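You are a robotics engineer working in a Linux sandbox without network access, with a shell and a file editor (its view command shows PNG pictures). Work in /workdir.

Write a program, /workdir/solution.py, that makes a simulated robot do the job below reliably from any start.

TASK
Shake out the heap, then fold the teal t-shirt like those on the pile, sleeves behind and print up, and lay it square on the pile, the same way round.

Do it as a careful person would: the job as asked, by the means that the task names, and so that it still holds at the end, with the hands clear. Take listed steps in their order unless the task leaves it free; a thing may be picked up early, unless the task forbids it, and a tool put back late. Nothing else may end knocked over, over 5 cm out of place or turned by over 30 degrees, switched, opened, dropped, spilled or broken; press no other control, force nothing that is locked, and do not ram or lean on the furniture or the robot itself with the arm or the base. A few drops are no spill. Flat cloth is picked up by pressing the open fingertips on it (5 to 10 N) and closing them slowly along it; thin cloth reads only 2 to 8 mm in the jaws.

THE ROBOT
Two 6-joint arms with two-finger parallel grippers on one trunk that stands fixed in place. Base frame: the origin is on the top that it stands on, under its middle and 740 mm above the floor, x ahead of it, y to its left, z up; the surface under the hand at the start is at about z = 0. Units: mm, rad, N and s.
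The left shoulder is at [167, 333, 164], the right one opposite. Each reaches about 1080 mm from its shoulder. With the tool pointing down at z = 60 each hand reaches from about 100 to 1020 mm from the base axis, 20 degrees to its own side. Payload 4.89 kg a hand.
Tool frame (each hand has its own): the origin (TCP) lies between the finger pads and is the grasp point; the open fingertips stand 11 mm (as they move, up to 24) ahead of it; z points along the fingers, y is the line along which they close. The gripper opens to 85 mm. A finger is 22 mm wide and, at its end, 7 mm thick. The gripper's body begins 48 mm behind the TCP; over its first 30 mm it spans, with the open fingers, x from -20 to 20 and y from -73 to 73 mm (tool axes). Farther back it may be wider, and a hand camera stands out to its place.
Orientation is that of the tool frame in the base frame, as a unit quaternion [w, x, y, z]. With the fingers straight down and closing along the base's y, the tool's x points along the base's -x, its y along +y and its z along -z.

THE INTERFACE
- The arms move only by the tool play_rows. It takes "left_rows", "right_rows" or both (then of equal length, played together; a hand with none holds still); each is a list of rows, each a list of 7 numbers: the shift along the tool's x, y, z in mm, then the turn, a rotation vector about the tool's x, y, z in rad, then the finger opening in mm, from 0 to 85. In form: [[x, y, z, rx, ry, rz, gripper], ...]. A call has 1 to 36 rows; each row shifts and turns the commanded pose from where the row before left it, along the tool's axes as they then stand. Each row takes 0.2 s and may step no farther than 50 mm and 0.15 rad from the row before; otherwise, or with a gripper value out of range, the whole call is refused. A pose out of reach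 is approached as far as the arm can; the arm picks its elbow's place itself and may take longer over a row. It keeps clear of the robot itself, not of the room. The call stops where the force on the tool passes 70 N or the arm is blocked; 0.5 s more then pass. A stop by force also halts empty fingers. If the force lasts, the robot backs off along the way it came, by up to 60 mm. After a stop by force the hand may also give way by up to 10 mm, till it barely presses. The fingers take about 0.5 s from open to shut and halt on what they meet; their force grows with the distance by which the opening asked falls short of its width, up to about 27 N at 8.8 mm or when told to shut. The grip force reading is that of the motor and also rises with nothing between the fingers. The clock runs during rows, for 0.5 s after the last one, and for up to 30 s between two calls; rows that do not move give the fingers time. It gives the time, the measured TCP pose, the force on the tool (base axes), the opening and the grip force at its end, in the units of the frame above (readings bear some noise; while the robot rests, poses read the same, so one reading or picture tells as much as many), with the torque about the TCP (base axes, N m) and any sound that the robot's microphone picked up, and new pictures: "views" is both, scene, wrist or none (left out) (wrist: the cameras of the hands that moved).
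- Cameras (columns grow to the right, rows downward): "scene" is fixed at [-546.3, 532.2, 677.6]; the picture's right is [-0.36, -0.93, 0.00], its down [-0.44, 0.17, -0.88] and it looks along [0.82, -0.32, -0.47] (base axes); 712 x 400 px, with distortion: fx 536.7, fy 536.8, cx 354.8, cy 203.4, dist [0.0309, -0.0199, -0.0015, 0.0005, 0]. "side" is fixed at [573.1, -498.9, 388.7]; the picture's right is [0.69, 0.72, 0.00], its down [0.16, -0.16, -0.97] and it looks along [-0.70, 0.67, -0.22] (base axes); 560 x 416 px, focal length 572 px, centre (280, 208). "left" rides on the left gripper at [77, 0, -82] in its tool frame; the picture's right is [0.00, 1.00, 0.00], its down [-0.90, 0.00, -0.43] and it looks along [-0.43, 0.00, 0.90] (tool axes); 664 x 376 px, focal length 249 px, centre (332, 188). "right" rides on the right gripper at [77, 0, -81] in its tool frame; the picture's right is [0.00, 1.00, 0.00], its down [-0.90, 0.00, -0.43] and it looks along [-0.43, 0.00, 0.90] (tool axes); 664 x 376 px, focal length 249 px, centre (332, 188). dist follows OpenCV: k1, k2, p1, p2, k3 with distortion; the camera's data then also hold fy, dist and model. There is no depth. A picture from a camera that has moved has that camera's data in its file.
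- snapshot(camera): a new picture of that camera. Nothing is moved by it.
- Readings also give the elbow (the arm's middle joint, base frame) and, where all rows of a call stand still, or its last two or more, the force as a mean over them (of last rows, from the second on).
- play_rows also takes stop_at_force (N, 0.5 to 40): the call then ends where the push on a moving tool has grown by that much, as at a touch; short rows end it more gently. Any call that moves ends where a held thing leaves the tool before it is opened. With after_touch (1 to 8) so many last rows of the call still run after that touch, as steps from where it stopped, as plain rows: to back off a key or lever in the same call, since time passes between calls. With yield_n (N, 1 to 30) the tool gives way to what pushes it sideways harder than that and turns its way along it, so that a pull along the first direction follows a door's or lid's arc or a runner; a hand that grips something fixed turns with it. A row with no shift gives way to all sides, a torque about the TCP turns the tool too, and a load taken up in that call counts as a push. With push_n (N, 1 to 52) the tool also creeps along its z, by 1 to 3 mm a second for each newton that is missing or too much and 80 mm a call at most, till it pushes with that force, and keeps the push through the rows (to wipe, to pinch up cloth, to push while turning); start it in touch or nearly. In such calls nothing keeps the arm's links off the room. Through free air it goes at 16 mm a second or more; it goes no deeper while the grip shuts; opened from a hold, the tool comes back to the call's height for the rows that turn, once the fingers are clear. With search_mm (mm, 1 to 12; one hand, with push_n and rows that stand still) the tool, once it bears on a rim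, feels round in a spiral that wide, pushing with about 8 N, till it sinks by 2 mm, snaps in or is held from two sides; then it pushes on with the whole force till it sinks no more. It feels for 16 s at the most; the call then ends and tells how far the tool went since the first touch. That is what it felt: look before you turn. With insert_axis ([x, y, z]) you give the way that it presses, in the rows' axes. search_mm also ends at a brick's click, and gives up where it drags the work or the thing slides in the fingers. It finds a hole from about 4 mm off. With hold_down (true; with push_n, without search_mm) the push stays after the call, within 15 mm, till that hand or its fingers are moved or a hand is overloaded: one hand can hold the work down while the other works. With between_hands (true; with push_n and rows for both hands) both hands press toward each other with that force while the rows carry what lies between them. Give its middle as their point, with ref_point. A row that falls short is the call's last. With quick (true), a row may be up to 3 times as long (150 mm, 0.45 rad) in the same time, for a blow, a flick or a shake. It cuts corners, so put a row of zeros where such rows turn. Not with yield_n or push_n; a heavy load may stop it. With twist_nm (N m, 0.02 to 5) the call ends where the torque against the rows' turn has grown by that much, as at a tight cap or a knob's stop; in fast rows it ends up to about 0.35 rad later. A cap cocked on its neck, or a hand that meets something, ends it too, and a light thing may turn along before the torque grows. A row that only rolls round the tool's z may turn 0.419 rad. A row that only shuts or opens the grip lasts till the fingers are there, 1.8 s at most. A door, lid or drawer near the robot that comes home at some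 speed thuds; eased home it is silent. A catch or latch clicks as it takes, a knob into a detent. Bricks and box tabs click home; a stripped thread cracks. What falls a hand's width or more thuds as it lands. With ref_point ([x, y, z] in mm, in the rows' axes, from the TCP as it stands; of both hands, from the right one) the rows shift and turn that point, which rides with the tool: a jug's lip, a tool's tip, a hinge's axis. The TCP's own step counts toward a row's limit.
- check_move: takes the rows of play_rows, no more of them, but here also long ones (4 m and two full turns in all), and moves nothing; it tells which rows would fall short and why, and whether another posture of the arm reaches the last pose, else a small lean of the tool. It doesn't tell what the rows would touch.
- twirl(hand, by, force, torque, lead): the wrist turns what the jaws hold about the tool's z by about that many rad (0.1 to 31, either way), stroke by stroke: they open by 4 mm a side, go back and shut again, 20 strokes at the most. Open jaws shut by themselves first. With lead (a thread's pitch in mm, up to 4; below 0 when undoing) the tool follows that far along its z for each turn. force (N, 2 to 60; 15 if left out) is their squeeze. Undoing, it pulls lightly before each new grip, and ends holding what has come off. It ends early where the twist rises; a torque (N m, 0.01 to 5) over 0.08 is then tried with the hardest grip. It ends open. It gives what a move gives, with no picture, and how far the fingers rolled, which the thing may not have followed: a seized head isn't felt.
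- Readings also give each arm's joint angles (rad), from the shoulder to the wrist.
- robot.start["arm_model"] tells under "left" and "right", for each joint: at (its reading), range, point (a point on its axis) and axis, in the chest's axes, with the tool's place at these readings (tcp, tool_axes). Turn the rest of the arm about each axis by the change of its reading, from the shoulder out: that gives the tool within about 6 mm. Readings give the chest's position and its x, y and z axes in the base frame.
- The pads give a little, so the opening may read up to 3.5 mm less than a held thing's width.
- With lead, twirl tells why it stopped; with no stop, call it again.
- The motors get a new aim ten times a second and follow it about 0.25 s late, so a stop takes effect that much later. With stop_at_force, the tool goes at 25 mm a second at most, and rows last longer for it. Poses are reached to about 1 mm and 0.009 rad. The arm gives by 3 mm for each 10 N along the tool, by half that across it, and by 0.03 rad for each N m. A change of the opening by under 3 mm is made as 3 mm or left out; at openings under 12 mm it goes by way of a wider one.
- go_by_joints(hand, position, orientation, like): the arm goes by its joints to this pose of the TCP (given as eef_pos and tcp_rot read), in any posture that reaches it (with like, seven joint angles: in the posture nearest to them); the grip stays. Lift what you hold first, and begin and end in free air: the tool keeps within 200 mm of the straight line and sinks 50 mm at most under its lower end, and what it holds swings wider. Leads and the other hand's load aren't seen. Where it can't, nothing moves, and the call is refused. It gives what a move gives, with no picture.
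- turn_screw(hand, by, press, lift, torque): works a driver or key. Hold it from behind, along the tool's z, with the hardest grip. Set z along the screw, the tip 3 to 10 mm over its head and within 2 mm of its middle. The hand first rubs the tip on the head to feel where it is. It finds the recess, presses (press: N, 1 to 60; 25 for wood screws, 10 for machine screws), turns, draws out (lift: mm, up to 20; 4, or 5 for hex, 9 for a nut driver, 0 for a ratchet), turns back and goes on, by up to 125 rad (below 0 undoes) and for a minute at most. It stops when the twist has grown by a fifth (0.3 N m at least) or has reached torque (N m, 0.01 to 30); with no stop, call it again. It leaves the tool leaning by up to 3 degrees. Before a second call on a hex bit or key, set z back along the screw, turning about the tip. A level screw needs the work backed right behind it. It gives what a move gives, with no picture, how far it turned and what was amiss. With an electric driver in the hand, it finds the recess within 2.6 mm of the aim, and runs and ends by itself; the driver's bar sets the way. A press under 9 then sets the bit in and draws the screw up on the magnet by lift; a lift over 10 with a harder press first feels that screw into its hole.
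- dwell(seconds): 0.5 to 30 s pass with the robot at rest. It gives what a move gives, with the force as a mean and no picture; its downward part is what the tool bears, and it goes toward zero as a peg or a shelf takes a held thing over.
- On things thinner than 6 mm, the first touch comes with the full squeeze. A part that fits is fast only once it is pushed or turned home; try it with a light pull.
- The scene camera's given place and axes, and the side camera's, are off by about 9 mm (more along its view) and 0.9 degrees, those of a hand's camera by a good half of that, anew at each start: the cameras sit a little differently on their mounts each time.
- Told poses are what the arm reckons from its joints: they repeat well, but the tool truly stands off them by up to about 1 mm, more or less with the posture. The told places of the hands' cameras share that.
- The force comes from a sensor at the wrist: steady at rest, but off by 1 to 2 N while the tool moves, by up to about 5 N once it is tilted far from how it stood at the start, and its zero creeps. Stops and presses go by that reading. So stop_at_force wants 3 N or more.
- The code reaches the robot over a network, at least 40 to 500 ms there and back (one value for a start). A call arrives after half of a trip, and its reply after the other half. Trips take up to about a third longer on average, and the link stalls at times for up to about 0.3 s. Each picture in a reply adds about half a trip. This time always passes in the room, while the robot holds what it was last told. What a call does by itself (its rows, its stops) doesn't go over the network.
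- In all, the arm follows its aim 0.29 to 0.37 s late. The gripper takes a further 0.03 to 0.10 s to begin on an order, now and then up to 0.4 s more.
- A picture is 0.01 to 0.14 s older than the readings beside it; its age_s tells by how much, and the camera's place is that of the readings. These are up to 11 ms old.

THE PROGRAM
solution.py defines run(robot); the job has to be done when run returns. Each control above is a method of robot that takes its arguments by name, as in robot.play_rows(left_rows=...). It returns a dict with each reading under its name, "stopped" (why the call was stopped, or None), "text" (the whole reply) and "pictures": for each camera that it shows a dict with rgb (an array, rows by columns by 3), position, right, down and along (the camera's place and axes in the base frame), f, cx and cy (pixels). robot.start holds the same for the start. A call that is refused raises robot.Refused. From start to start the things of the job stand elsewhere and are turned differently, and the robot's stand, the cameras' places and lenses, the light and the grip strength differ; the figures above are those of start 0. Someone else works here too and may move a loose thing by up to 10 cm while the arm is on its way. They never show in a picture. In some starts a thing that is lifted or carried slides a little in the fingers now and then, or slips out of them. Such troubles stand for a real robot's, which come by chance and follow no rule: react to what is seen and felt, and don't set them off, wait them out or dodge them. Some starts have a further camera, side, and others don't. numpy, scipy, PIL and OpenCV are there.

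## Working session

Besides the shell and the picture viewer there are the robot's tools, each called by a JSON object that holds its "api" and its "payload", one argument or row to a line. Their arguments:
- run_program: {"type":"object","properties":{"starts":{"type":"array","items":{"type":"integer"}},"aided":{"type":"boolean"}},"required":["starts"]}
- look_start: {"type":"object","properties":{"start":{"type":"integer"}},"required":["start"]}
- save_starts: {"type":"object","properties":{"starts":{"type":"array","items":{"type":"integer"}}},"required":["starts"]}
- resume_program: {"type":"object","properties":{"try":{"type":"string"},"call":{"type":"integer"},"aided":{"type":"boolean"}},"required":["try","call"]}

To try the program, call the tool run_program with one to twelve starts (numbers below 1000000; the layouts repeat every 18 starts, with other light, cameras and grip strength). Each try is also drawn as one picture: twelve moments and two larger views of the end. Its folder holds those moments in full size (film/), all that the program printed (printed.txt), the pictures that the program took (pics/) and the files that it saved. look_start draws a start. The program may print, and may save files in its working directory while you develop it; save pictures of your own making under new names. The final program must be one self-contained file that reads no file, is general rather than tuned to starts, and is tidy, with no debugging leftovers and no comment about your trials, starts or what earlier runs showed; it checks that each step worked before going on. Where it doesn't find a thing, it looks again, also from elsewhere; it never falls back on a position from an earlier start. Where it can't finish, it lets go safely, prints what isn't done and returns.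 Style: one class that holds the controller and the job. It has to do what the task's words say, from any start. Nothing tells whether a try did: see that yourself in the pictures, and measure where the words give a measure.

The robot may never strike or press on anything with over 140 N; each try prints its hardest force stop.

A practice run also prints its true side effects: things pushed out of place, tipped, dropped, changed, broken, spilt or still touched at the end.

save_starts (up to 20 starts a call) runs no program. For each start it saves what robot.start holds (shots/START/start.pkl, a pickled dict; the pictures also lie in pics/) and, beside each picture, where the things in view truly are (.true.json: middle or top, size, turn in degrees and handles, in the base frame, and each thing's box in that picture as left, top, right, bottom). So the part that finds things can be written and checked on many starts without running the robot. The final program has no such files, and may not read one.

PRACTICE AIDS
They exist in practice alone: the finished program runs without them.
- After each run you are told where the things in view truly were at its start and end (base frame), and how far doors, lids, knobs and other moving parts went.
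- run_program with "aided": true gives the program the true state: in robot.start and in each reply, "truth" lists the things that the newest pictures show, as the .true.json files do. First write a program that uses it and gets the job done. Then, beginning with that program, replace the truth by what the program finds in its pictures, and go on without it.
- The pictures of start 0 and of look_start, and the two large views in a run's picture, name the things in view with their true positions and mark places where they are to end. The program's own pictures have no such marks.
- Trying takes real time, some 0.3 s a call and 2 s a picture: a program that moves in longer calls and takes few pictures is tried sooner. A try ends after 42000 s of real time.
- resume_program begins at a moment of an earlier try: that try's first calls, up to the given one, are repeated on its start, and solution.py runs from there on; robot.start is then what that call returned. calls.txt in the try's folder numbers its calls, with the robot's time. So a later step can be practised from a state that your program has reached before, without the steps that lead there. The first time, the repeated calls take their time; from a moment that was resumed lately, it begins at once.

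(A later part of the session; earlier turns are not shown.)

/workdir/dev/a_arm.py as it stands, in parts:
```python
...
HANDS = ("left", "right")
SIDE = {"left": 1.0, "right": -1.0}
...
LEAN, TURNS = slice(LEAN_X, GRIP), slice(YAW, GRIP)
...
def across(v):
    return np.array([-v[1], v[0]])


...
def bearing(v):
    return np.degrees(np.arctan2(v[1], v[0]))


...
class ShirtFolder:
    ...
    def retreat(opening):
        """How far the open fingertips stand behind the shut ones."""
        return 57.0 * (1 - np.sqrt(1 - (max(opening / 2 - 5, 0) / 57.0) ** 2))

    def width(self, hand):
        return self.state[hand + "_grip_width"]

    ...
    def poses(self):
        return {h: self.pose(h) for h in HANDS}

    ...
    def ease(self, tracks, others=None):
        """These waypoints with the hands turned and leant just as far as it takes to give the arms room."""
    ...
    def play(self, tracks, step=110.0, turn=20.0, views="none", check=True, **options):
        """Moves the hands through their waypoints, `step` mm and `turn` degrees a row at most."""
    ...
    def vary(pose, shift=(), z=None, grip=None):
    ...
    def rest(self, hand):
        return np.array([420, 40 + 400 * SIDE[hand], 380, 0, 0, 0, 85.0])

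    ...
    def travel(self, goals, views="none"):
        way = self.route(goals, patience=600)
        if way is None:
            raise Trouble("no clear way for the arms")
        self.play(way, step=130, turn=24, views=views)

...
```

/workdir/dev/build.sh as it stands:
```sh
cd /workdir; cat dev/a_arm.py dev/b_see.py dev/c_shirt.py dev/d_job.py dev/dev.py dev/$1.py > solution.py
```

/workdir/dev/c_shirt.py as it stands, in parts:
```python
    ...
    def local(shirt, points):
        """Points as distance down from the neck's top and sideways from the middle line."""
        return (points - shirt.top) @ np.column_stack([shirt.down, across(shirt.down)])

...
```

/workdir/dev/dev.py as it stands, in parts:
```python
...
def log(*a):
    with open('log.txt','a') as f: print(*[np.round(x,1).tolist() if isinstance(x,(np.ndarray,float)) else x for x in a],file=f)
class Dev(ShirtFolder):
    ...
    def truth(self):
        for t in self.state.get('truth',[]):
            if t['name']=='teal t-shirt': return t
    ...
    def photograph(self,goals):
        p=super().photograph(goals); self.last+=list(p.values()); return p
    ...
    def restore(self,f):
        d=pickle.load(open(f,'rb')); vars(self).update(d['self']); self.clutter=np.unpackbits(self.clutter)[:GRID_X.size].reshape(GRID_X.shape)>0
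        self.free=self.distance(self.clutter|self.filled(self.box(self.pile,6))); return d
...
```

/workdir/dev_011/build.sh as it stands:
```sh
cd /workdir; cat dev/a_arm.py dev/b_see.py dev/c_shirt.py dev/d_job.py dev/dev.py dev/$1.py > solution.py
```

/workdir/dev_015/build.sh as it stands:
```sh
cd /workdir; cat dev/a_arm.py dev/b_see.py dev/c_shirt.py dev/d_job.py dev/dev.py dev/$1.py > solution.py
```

View /workdir/tmp/m.png

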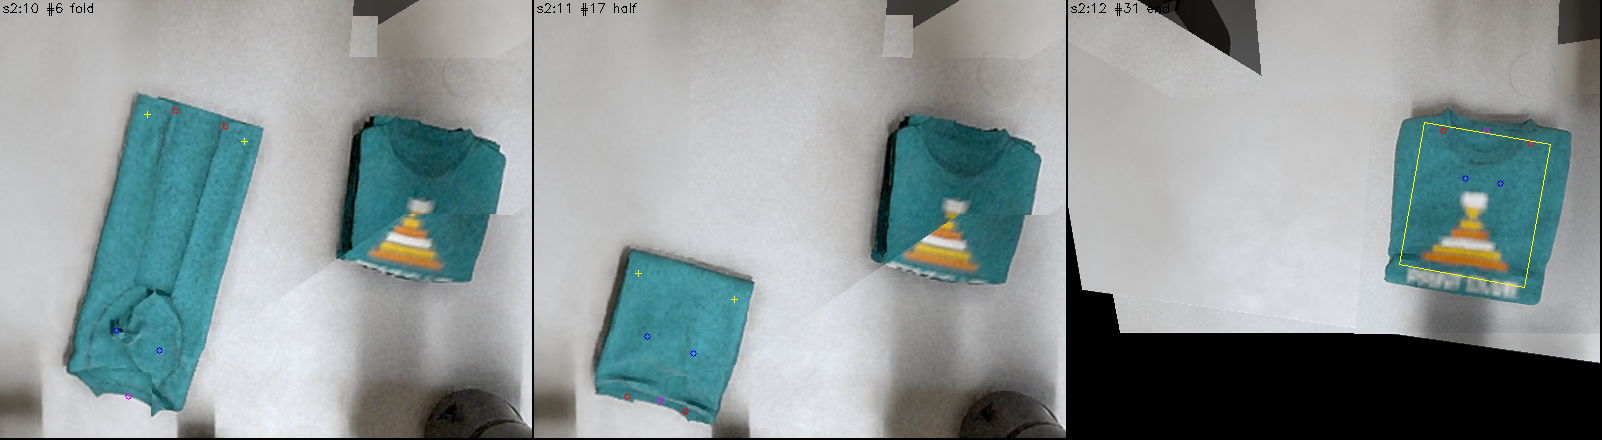

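View /workdir/runs/018_start2/film.png

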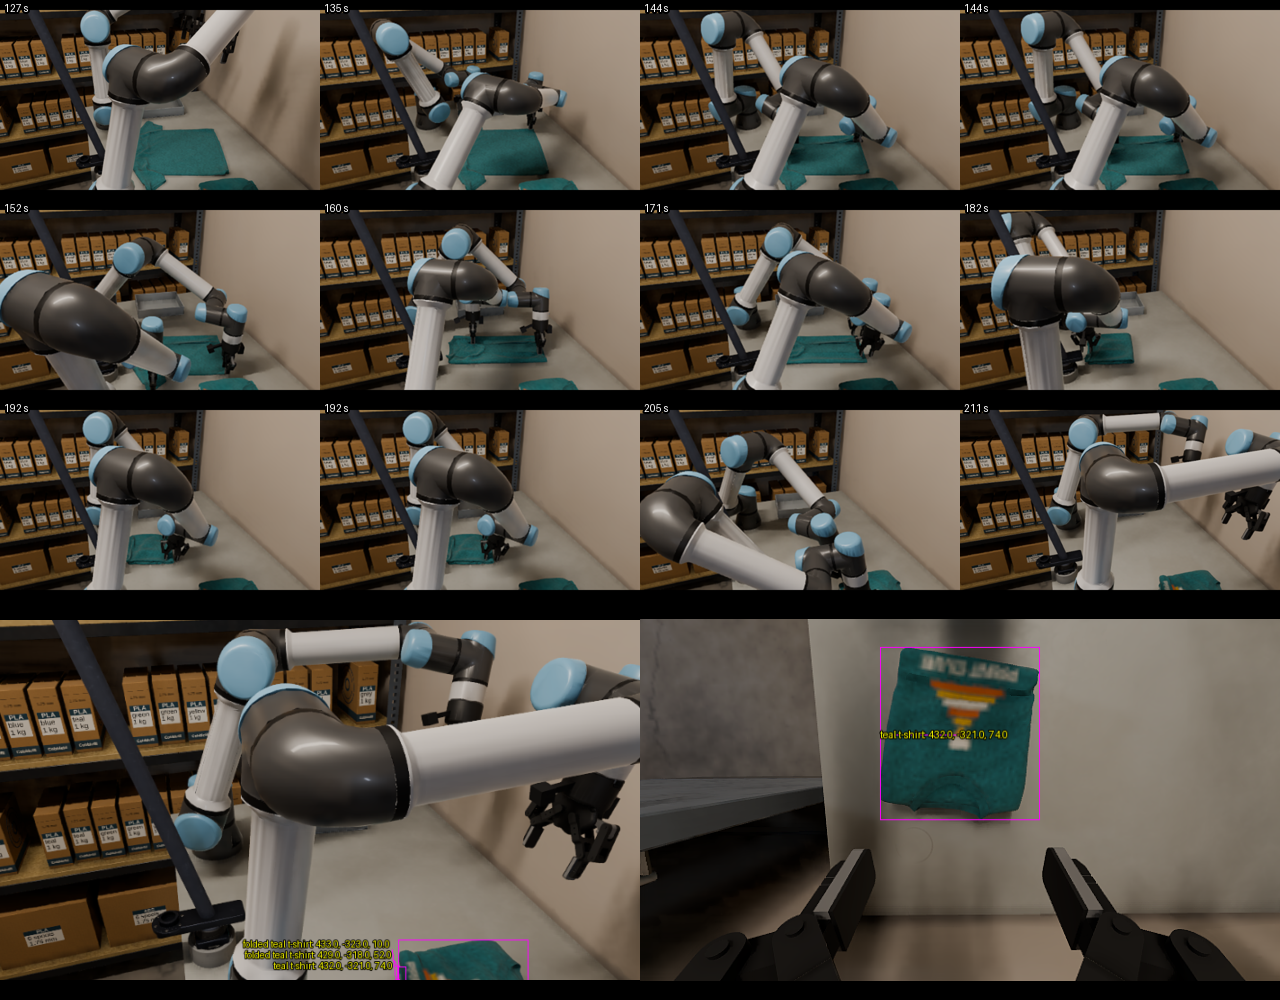

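```bash
cd /workdir; ls runs/018_start2/pics | tail -6; ls runs/018_start2/film; tail -1 runs/018_start2/log.txt; python3 - <<'E'
import cv2,glob,numpy as np
fs=sorted(glob.glob('/workdir/runs/018_start2/pics/*.png'))[-2:]
ims=[cv2.imread(f) for f in fs]
ims=[(255*(i/255.)**0.6).astype(np.uint8) for i in ims]
cv2.imwrite('/workdir/tmp/m.png',np.vstack([cv2.resize(i[:260,100:664],None,fx=2.4,fy=2.4,interpolation=cv2.INTER_CUBIC) for i in ims]))
E
```

```text
121_right.json
121_right.png
135_left.json
135_left.png
135_right.json
135_right.png
00_127s.png
01_135s.png
02_144s.png
03_144s.png
04_152s.png
05_160s.png
06_171s.png
07_182s.png
08_192s.png
09_192s.png
10_205s.png
11_211s.png
END {'name': 'teal t-shirt', 'centre': [432.0, -321.0, 74.0], 'corners': [[531.0, -444.0, 82.0], [550.0, -225.0, 75.0], [345.0, -203.0, 87.0], [312.0, -397.0, 84.0]], 'top_z': 95.0, 'own_corners': [[552.0, -270.0, 66.0], [531.0, -410.0, 64.0], [474.0, -306.0, 69.0], [467.0, -362.0, 74.0]], 'lies_open': 0.28, 'neck': [550.0, -339.0, 58.0]} neck [118.7, 3.0]
```

View /workdir/tmp/m.png

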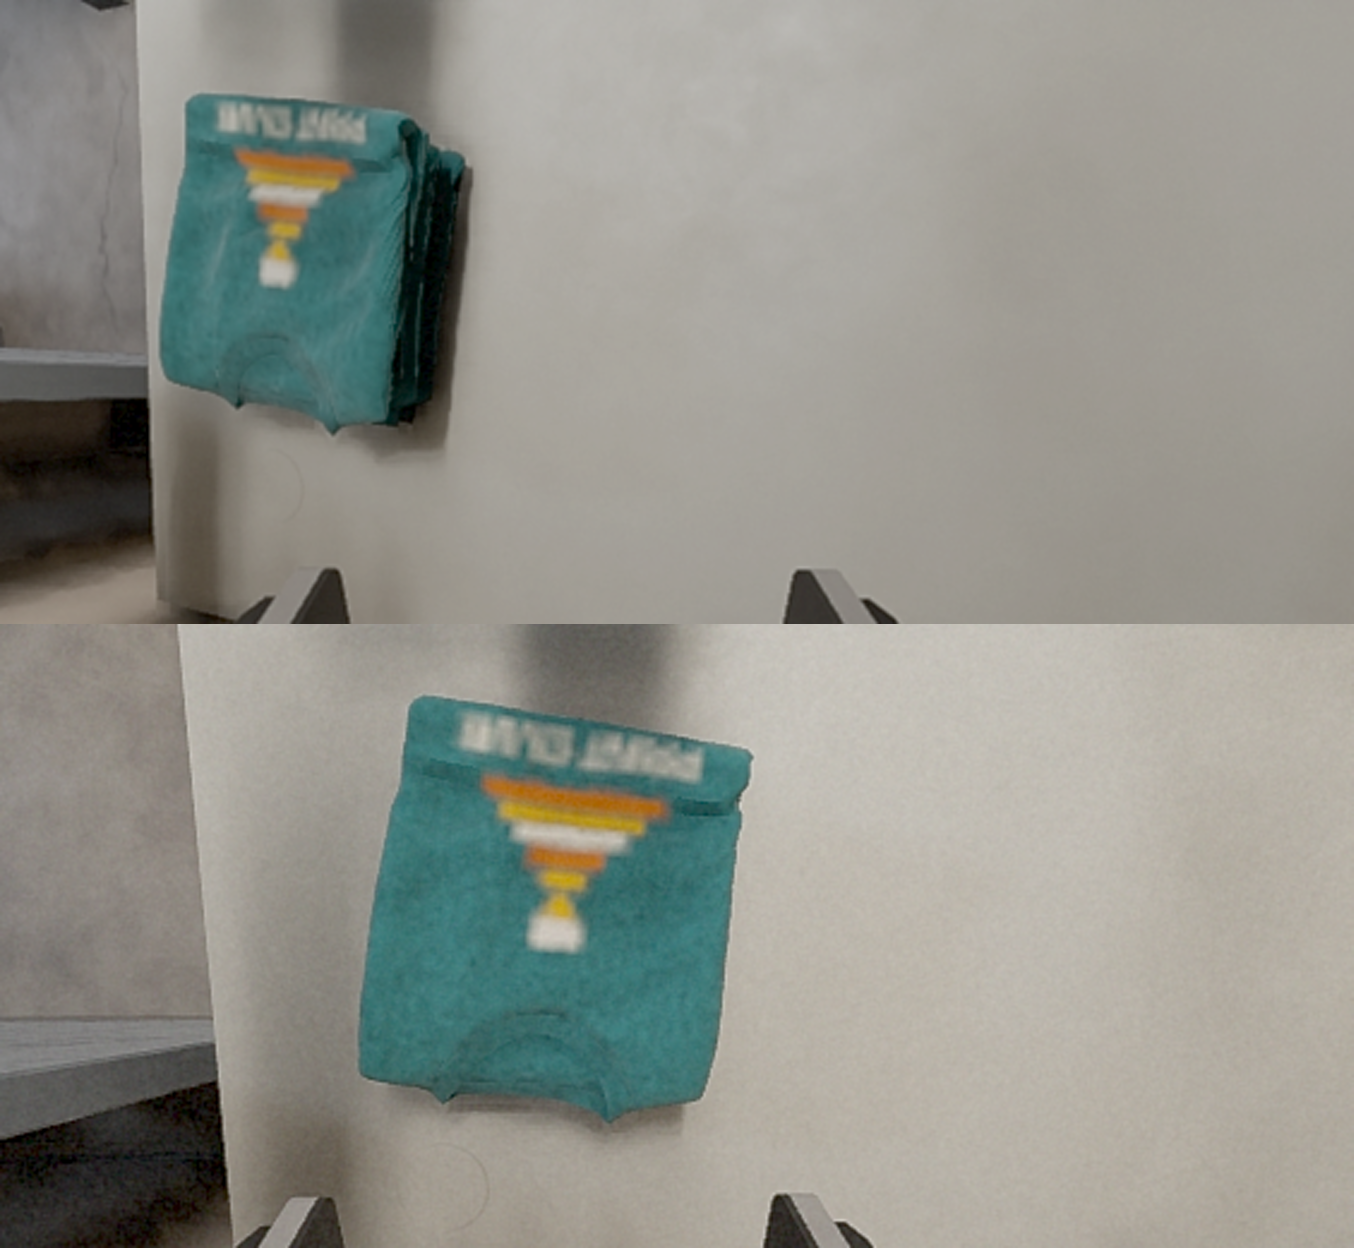

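```bash
cd /workdir; tail -9 runs/018_start2/calls.txt
cat > dev/x4.py <<'E'
ROUNDS=9; WIPE=16; END_LEAN=20
def closeup(J,tag):
    p=J.pile; J.last=[]
    e=p.centre-95*p.axis+(p.width/2)*across(p.axis)
    pics=J.photograph({"right": (p.centre[X] + 40, p.centre[Y]-10, 250, 0, -14, 0),"left": (e[X] + 80, e[Y] + 110, 70, -10, 0, -42)})
    for h,q in pics.items(): cv2.imwrite(f'{tag}_{h}.png',q.rgb[...,::-1])
    t=J.truth(); P=SimpleNamespace(top=p.centre,down=p.axis)
    log('END',tag,'top',t['top_z'],'corners',J.local(P,np.array(t['corners'])[:,:2]),[c[2] for c in t['corners']],'hem',J.local(P,np.array(t['own_corners'])[:2,:2]),'neck',J.local(P,np.array(t['neck'][:2])),t['neck'][2])
def stroke(J,u0,u1,z0,z1,v=52,grip=45):
    p=J.pile; yaw=bearing(p.axis)
    at=lambda h,u,z:np.array([*(p.centre+u*p.axis+SIDE[h]*v*across(p.axis)),p.top+z-J.retreat(grip),yaw-(90 if 0 else 0),0,-14*SIDE[h],grip])
    for h in HANDS:
        o=[k for k in HANDS if k!=h][0]
        tr=J.ease({h:[at(h,u0,60),at(h,u0,z0),at(h,u1,z1),at(h,u1,60)]},{o:J.rest(o)})
        J.travel({h:tr[h][0],o:J.rest(o)}); J.play({h:tr[h][1:]},step=14,turn=8,check=False)
def run(robot):
    J=Dev(robot); J.restore('/workdir/runs/018_start2/look11.pkl'); J.story=[]; J.grip={h:0. for h in HANDS}
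    try:
        p=J.pile; go=-p.axis; now=J.poses()
        ends={'left':np.array([365.8,-227.1,82,-97.6,22.3,-0.8,0]),'right':np.array([339.3,-386,82,80,12.5,-6.3,0])}
        run=214; tail=45; low=202
        st=[(run,low)]+[(run+(tail-run)*k,low+(0.45*tail-low)*k) for k in (0.3,0.65,1)]+[(0,0)]
        tr={h:[np.array([*(ends[h][:2]-go*b),ends[h][Z]+u,*(now[h][TURNS]+(ends[h][TURNS]-now[h][TURNS])*(1-b/run)),0]) for b,u in st] for h in HANDS}
        J.play(tr,step=42,turn=12,check=False)
        now=J.poses()
        J.play({h:[J.vary(now[h],(*go*d,z),grip=J.width(h)+22) for d,z in ((8,4),(18,4),(30,5),(40,10),(44,50))] for h in HANDS},step=45,turn=8,check=False)
        closeup(J,'a')
    except Trouble as e: print('TROUBLE',e); log('TROUBLE',str(e))
    except Exception: log(traceback.format_exc()); print('CRASH')
E
sh dev/build.sh x4
```

```text
98 191.7 s play_rows
99 194.7 s play_rows
100 198.3 s play_rows
101 198.4 s check_move
102 201.5 s play_rows
103 204.6 s play_rows
104 207.3 s play_rows
105 207.4 s check_move
106 210.5 s play_rows
```

{"api": "resume_program", "payload": {
  "try": "018_start2",
  "call": 102,
  "aided": true
}}

```text
start 2: the program ran to its end; ended at 211 s after 4 calls; force stops 0; side effects: none; picture: runs/019_start2/film.png
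truly, at the start (base frame, mm): teal t-shirt middle [194.0, 60.0, 35.0], its own corners (two of the hem, then the upper outer ends) [[113.0, 65.0, 2.0], [189.0, 83.0, 1.0], [211.0, -38.0, 1.0], [133.0, 133.0, 3.0]], the middle of its top edge [285.0, 7.0, 2.0], 17% lying open; boxed spool middle [660.0, 852.0, 315.0], turned 0.0 degrees; boxed spool middle [490.0, 850.0, 315.0], turned 0.0 degrees; boxed spool middle [405.0, 857.0, 315.0], turned 0.0 degrees; folded teal t-shirt middle [429.0, -318.0, 52.0], turned -101.0 degrees; folded teal t-shirt middle [438.0, -329.0, 31.0], turned -99.0 degrees; washing tub middle [394.0, 498.0, 30.0], turned -7.0 degrees; boxed spool middle [320.0, 853.0, 315.0], turned 0.0 degrees; folded teal t-shirt middle [433.0, -323.0, 10.0], turned -102.0 degrees
truly, at the end (base frame, mm): teal t-shirt middle [432.0, -321.0, 74.0], its own corners (two of the hem, then the upper outer ends) [[549.0, -273.0, 67.0], [529.0, -412.0, 64.0], [472.0, -303.0, 68.0], [468.0, -361.0, 72.0]], the middle of its top edge [550.0, -340.0, 58.0], 28% lying open; folded teal t-shirt middle [429.0, -318.0, 52.0], turned -101.0 degrees; folded teal t-shirt middle [438.0, -329.0, 31.0], turned -99.0 degrees; folded teal t-shirt middle [433.0, -323.0, 10.0], turned -102.0 degrees
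```

```bash
cd /workdir; cat runs/019_start2/log.txt | cut -c1-260; cat > dev/close.py <<'E'
import cv2,glob,sys,numpy as np
rows=[]
for a in sys.argv[1:]:
    r,_,tags=a.partition(':')
    for t in (tags or 'a'):
        ims=[cv2.imread(f'{r}/{t}_{h}.png') for h in ('left','right')]
        ims=[(255*(i/255.)**0.6).astype(np.uint8) for i in ims]
        rows.append(np.hstack([cv2.resize(ims[0][:330,:480],None,fx=1.7,fy=1.7,interpolation=cv2.INTER_CUBIC),cv2.resize(ims[1][:330,150:510],None,fx=1.7,fy=1.7,interpolation=cv2.INTER_CUBIC)]))
cv2.imwrite('/workdir/tmp/m.png',np.vstack(rows))
E
python3 dev/close.py runs/019_start2
```

```text
#1 t=204.6 w=771  l:[365.6,-227,82.5,-97.8,22.3,-0.8] F[1.5,-1.4,0.7] M[-0.01,0.1,0.03] g7.2 r:[339.4,-386.5,82.5,79.9,12.6,-6.4] F[1.2,1.1,2.2] M[0.02,0.07,-0.04] g7.2
   T [[548,-272,67],[529,-412,65],[472,-303,68],[467,-361,73]] [549,-339,59] 0.3 104.0
#2 t=207.3 w=840  l:[321.8,-218.9,131.6,-97.8,22.2,-0.7] F[0.8,0,-0.6] M[-0.01,0.05,0.02] g29.2 r:[296.3,-380.3,131.9,79.9,12.5,-6.3] F[0.5,0.4,1.6] M[-0.06,0.1,-0.05] g29.2
   T [[549,-273,67],[529,-412,64],[472,-303,68],[468,-361,72]] [550,-340,58] 0.3 94.0
#4 t=210.5 w=845  l:[437.3,-93.5,70.1,-9.7,0.2,-41.9] F[1.1,-0.2,0.4] M[0.03,0.09,-0.1] g85.3 r:[471.8,-329.4,249.7,0.2,-14.1,-0.1] F[-0.5,0.3,-0.4] M[-0.04,-0.01,-0.04] g85.3
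   T [[549,-273,67],[529,-412,64],[472,-303,68],[468,-361,72]] [550,-340,58] 0.3 94.0
END a top 94.0 corners [[118.1, -104.6], [99.8, 113.6], [-108.4, 101.2], [-105.9, -96.6]] [83.0, 78.0, 85.0, 83.0] hem [[106.0, 68.0], [111.2, -72.4]] neck [119.0, 2.2] 58.0
```

View /workdir/tmp/m.png

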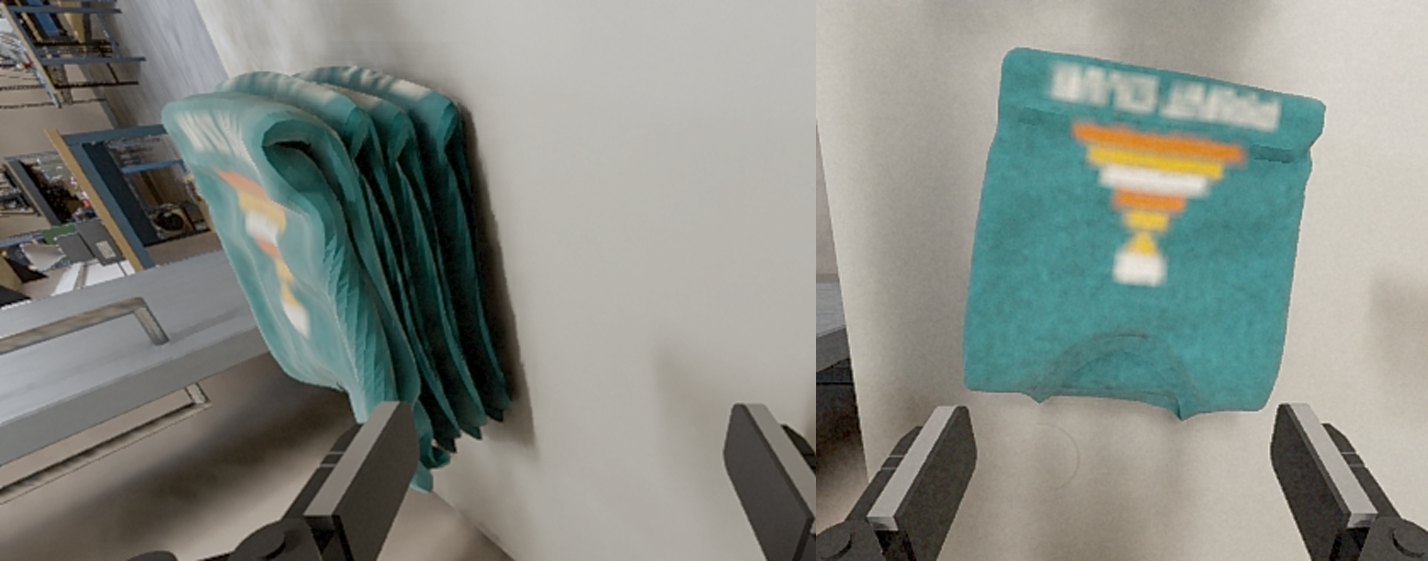

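```bash
cd /workdir; python3 - <<'E'
s=open('dev/x4.py').read()
s=s.replace("-227.1,82,","-227.1,100,").replace("-386,82,","-386,100,").replace("run=214; tail=45; low=202","run=214; tail=45; low=184")
s=s.replace("((8,4),(18,4),(30,5),(40,10),(44,50))","((8,2),(16,0),(26,-2),(34,4),(38,40))")
s=s.replace("        closeup(J,'a')\n","        closeup(J,'a'); stroke(J,-84,-112,13,12); closeup(J,'b')\n")
open('dev/x4.py','w').write(s)
E
sh dev/build.sh x4
```

```text
(no output)
```

{"api": "resume_program", "payload": {
  "try": "018_start2",
  "call": 102,
  "aided": true
}}

```text
start 2: the program ran to its end; ended at 223 s after 12 calls; force stops 0; side effects: none; picture: runs/020_start2/film.png
truly, at the start (base frame, mm): teal t-shirt middle [194.0, 60.0, 35.0], its own corners (two of the hem, then the upper outer ends) [[113.0, 65.0, 2.0], [189.0, 83.0, 1.0], [211.0, -38.0, 1.0], [133.0, 133.0, 3.0]], the middle of its top edge [285.0, 7.0, 2.0], 17% lying open; boxed spool middle [660.0, 852.0, 315.0], turned 0.0 degrees; boxed spool middle [490.0, 850.0, 315.0], turned 0.0 degrees; boxed spool middle [405.0, 857.0, 315.0], turned 0.0 degrees; folded teal t-shirt middle [429.0, -318.0, 52.0], turned -101.0 degrees; folded teal t-shirt middle [438.0, -329.0, 31.0], turned -99.0 degrees; washing tub middle [394.0, 498.0, 30.0], turned -7.0 degrees; boxed spool middle [320.0, 853.0, 315.0], turned 0.0 degrees; folded teal t-shirt middle [433.0, -323.0, 10.0], turned -102.0 degrees
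truly, at the end (base frame, mm): teal t-shirt middle [412.0, -316.0, 74.0], its own corners (two of the hem, then the upper outer ends) [[533.0, -268.0, 68.0], [516.0, -408.0, 69.0], [457.0, -300.0, 67.0], [449.0, -354.0, 72.0]], the middle of its top edge [532.0, -334.0, 64.0], 29% lying open; folded teal t-shirt middle [424.0, -317.0, 52.0], turned -101.0 degrees; folded teal t-shirt middle [433.0, -329.0, 31.0], turned -100.0 degrees; folded teal t-shirt middle [428.0, -322.0, 10.0], turned -103.0 degrees
```

```bash
cd /workdir; cat runs/020_start2/log.txt | cut -c1-260; python3 dev/close.py runs/020_start2:ab
```

```text
#1 t=205.1 w=193  l:[365.2,-226.8,100.4,-97.5,22.1,-0.7] F[1,-1.5,0.1] M[-0.03,0.18,0.02] g7.2 r:[338.8,-387.4,100.5,79.9,12.4,-6.6] F[0.5,2,2.3] M[0,0.1,-0.06] g7.2
   T [[541,-269,67],[525,-409,68],[465,-302,67],[464,-359,73]] [547,-338,61] 0.3 122.0
#2 t=206.8 w=235  l:[328,-219.7,139.4,-97.5,22.2,-0.6] F[0.4,0.1,-0.3] M[-0.03,0.01,0.0] g29.2 r:[301.5,-381.4,139.6,79.9,12.4,-6.6] F[-0.2,0.1,2.0] M[0,0.05,-0.04] g29.2
   T [[541,-269,67],[525,-409,68],[466,-302,67],[465,-358,72]] [548,-338,61] 0.3 103.0
#4 t=209.2 w=239  l:[438.2,-93.7,70.7,-10.1,-0.1,-42.3] F[0.8,-0.7,0.2] M[0.09,0.04,-0.07] g85.0 r:[473,-329.9,250.7,0.2,-14,0.1] F[-0.8,0.2,0.2] M[-0.04,-0.11,-0.04] g85.3
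   T [[541,-269,67],[525,-409,68],[466,-302,67],[465,-358,72]] [548,-338,61] 0.3 103.0
END a top 103.0 corners [[112.8, -103.6], [92.2, 116.3], [-114.1, 99.1], [-112.8, -97.9]] [78.0, 74.0, 86.0, 86.0] hem [[97.4, 70.5], [106.7, -70.1]] neck [116.7, 3.8] 61.0
#6 t=211.1 w=241  l:[358.4,-254.9,118.1,-10.4,0.1,-14.0] F[0.7,-0.3,0.7] M[0.06,0.09,-0.02] g44.6 r:[419,-360.5,380,-0.1,-0.1,0.0] F[-0.2,0.5,0.8] M[-0.08,-0.03,-0.03] g85.3
   T [[541,-269,67],[525,-409,68],[466,-302,67],[465,-358,72]] [548,-338,61] 0.3 103.0
#7 t=214.1 w=275  l:[331.7,-249.9,118.5,-10.4,0.1,-14.0] F[0.5,-0.2,-0.7] M[0.01,0.06,-0.03] g44.6 r:[419.3,-360.3,379.9,0,-0.1,0.0] F[0.1,0.3,0.5] M[-0.04,0.02,-0.03] g85.3
   T [[534,-262,67],[524,-404,70],[461,-297,67],[460,-351,73]] [543,-324,64] 0.3 97.0
#9 t=217.6 w=278  l:[419.1,440.6,381.5,0,-0.2,-0.1] F[0.1,-0.4,-0.5] M[0.05,0.03,-0.01] g85.3 r:[341.8,-356.9,118.9,-10.1,0.3,13.8] F[-0.7,1,1.1] M[-0.16,-0.1,-0.03] g44.6
   T [[534,-262,67],[524,-404,70],[461,-297,67],[460,-351,73]] [543,-324,64] 0.3 97.0
#10 t=220.6 w=310  l:[419.1,440.6,381.4,0,-0.2,-0.1] F[-0.1,-0.5,-0.7] M[0.07,-0.02,-0.01] g85.3 r:[312.5,-352.2,119.2,-5.7,-3,13.4] F[-0.2,0.9,1.1] M[-0.17,-0.03,-0.04] g44.6
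   T [[533,-268,68],[516,-408,69],[457,-300,67],[449,-354,72]] [532,-334,64] 0.3 100.0
#12 t=222.8 w=313  l:[438.4,-91.8,68.9,-10.1,-0,-41.6] F[1,-0.3,1.1] M[0.11,0.06,-0.09] g85.3 r:[472.9,-331.3,250,0,-13.9,0.3] F[-0.5,0.3,0.1] M[-0.05,-0.08,-0.03] g85.0
   T [[533,-268,68],[516,-408,69],[457,-300,67],[449,-354,72]] [532,-334,64] 0.3 100.0
END b top 100.0 corners [[92.1, -101.2], [77.9, 116.7], [-136.8, 101.1], [-129.7, -99.9]] [73.0, 80.0, 71.0, 69.0] hem [[89.4, 70.0], [97.7, -70.7]] neck [100.2, 4.9] 64.0
```

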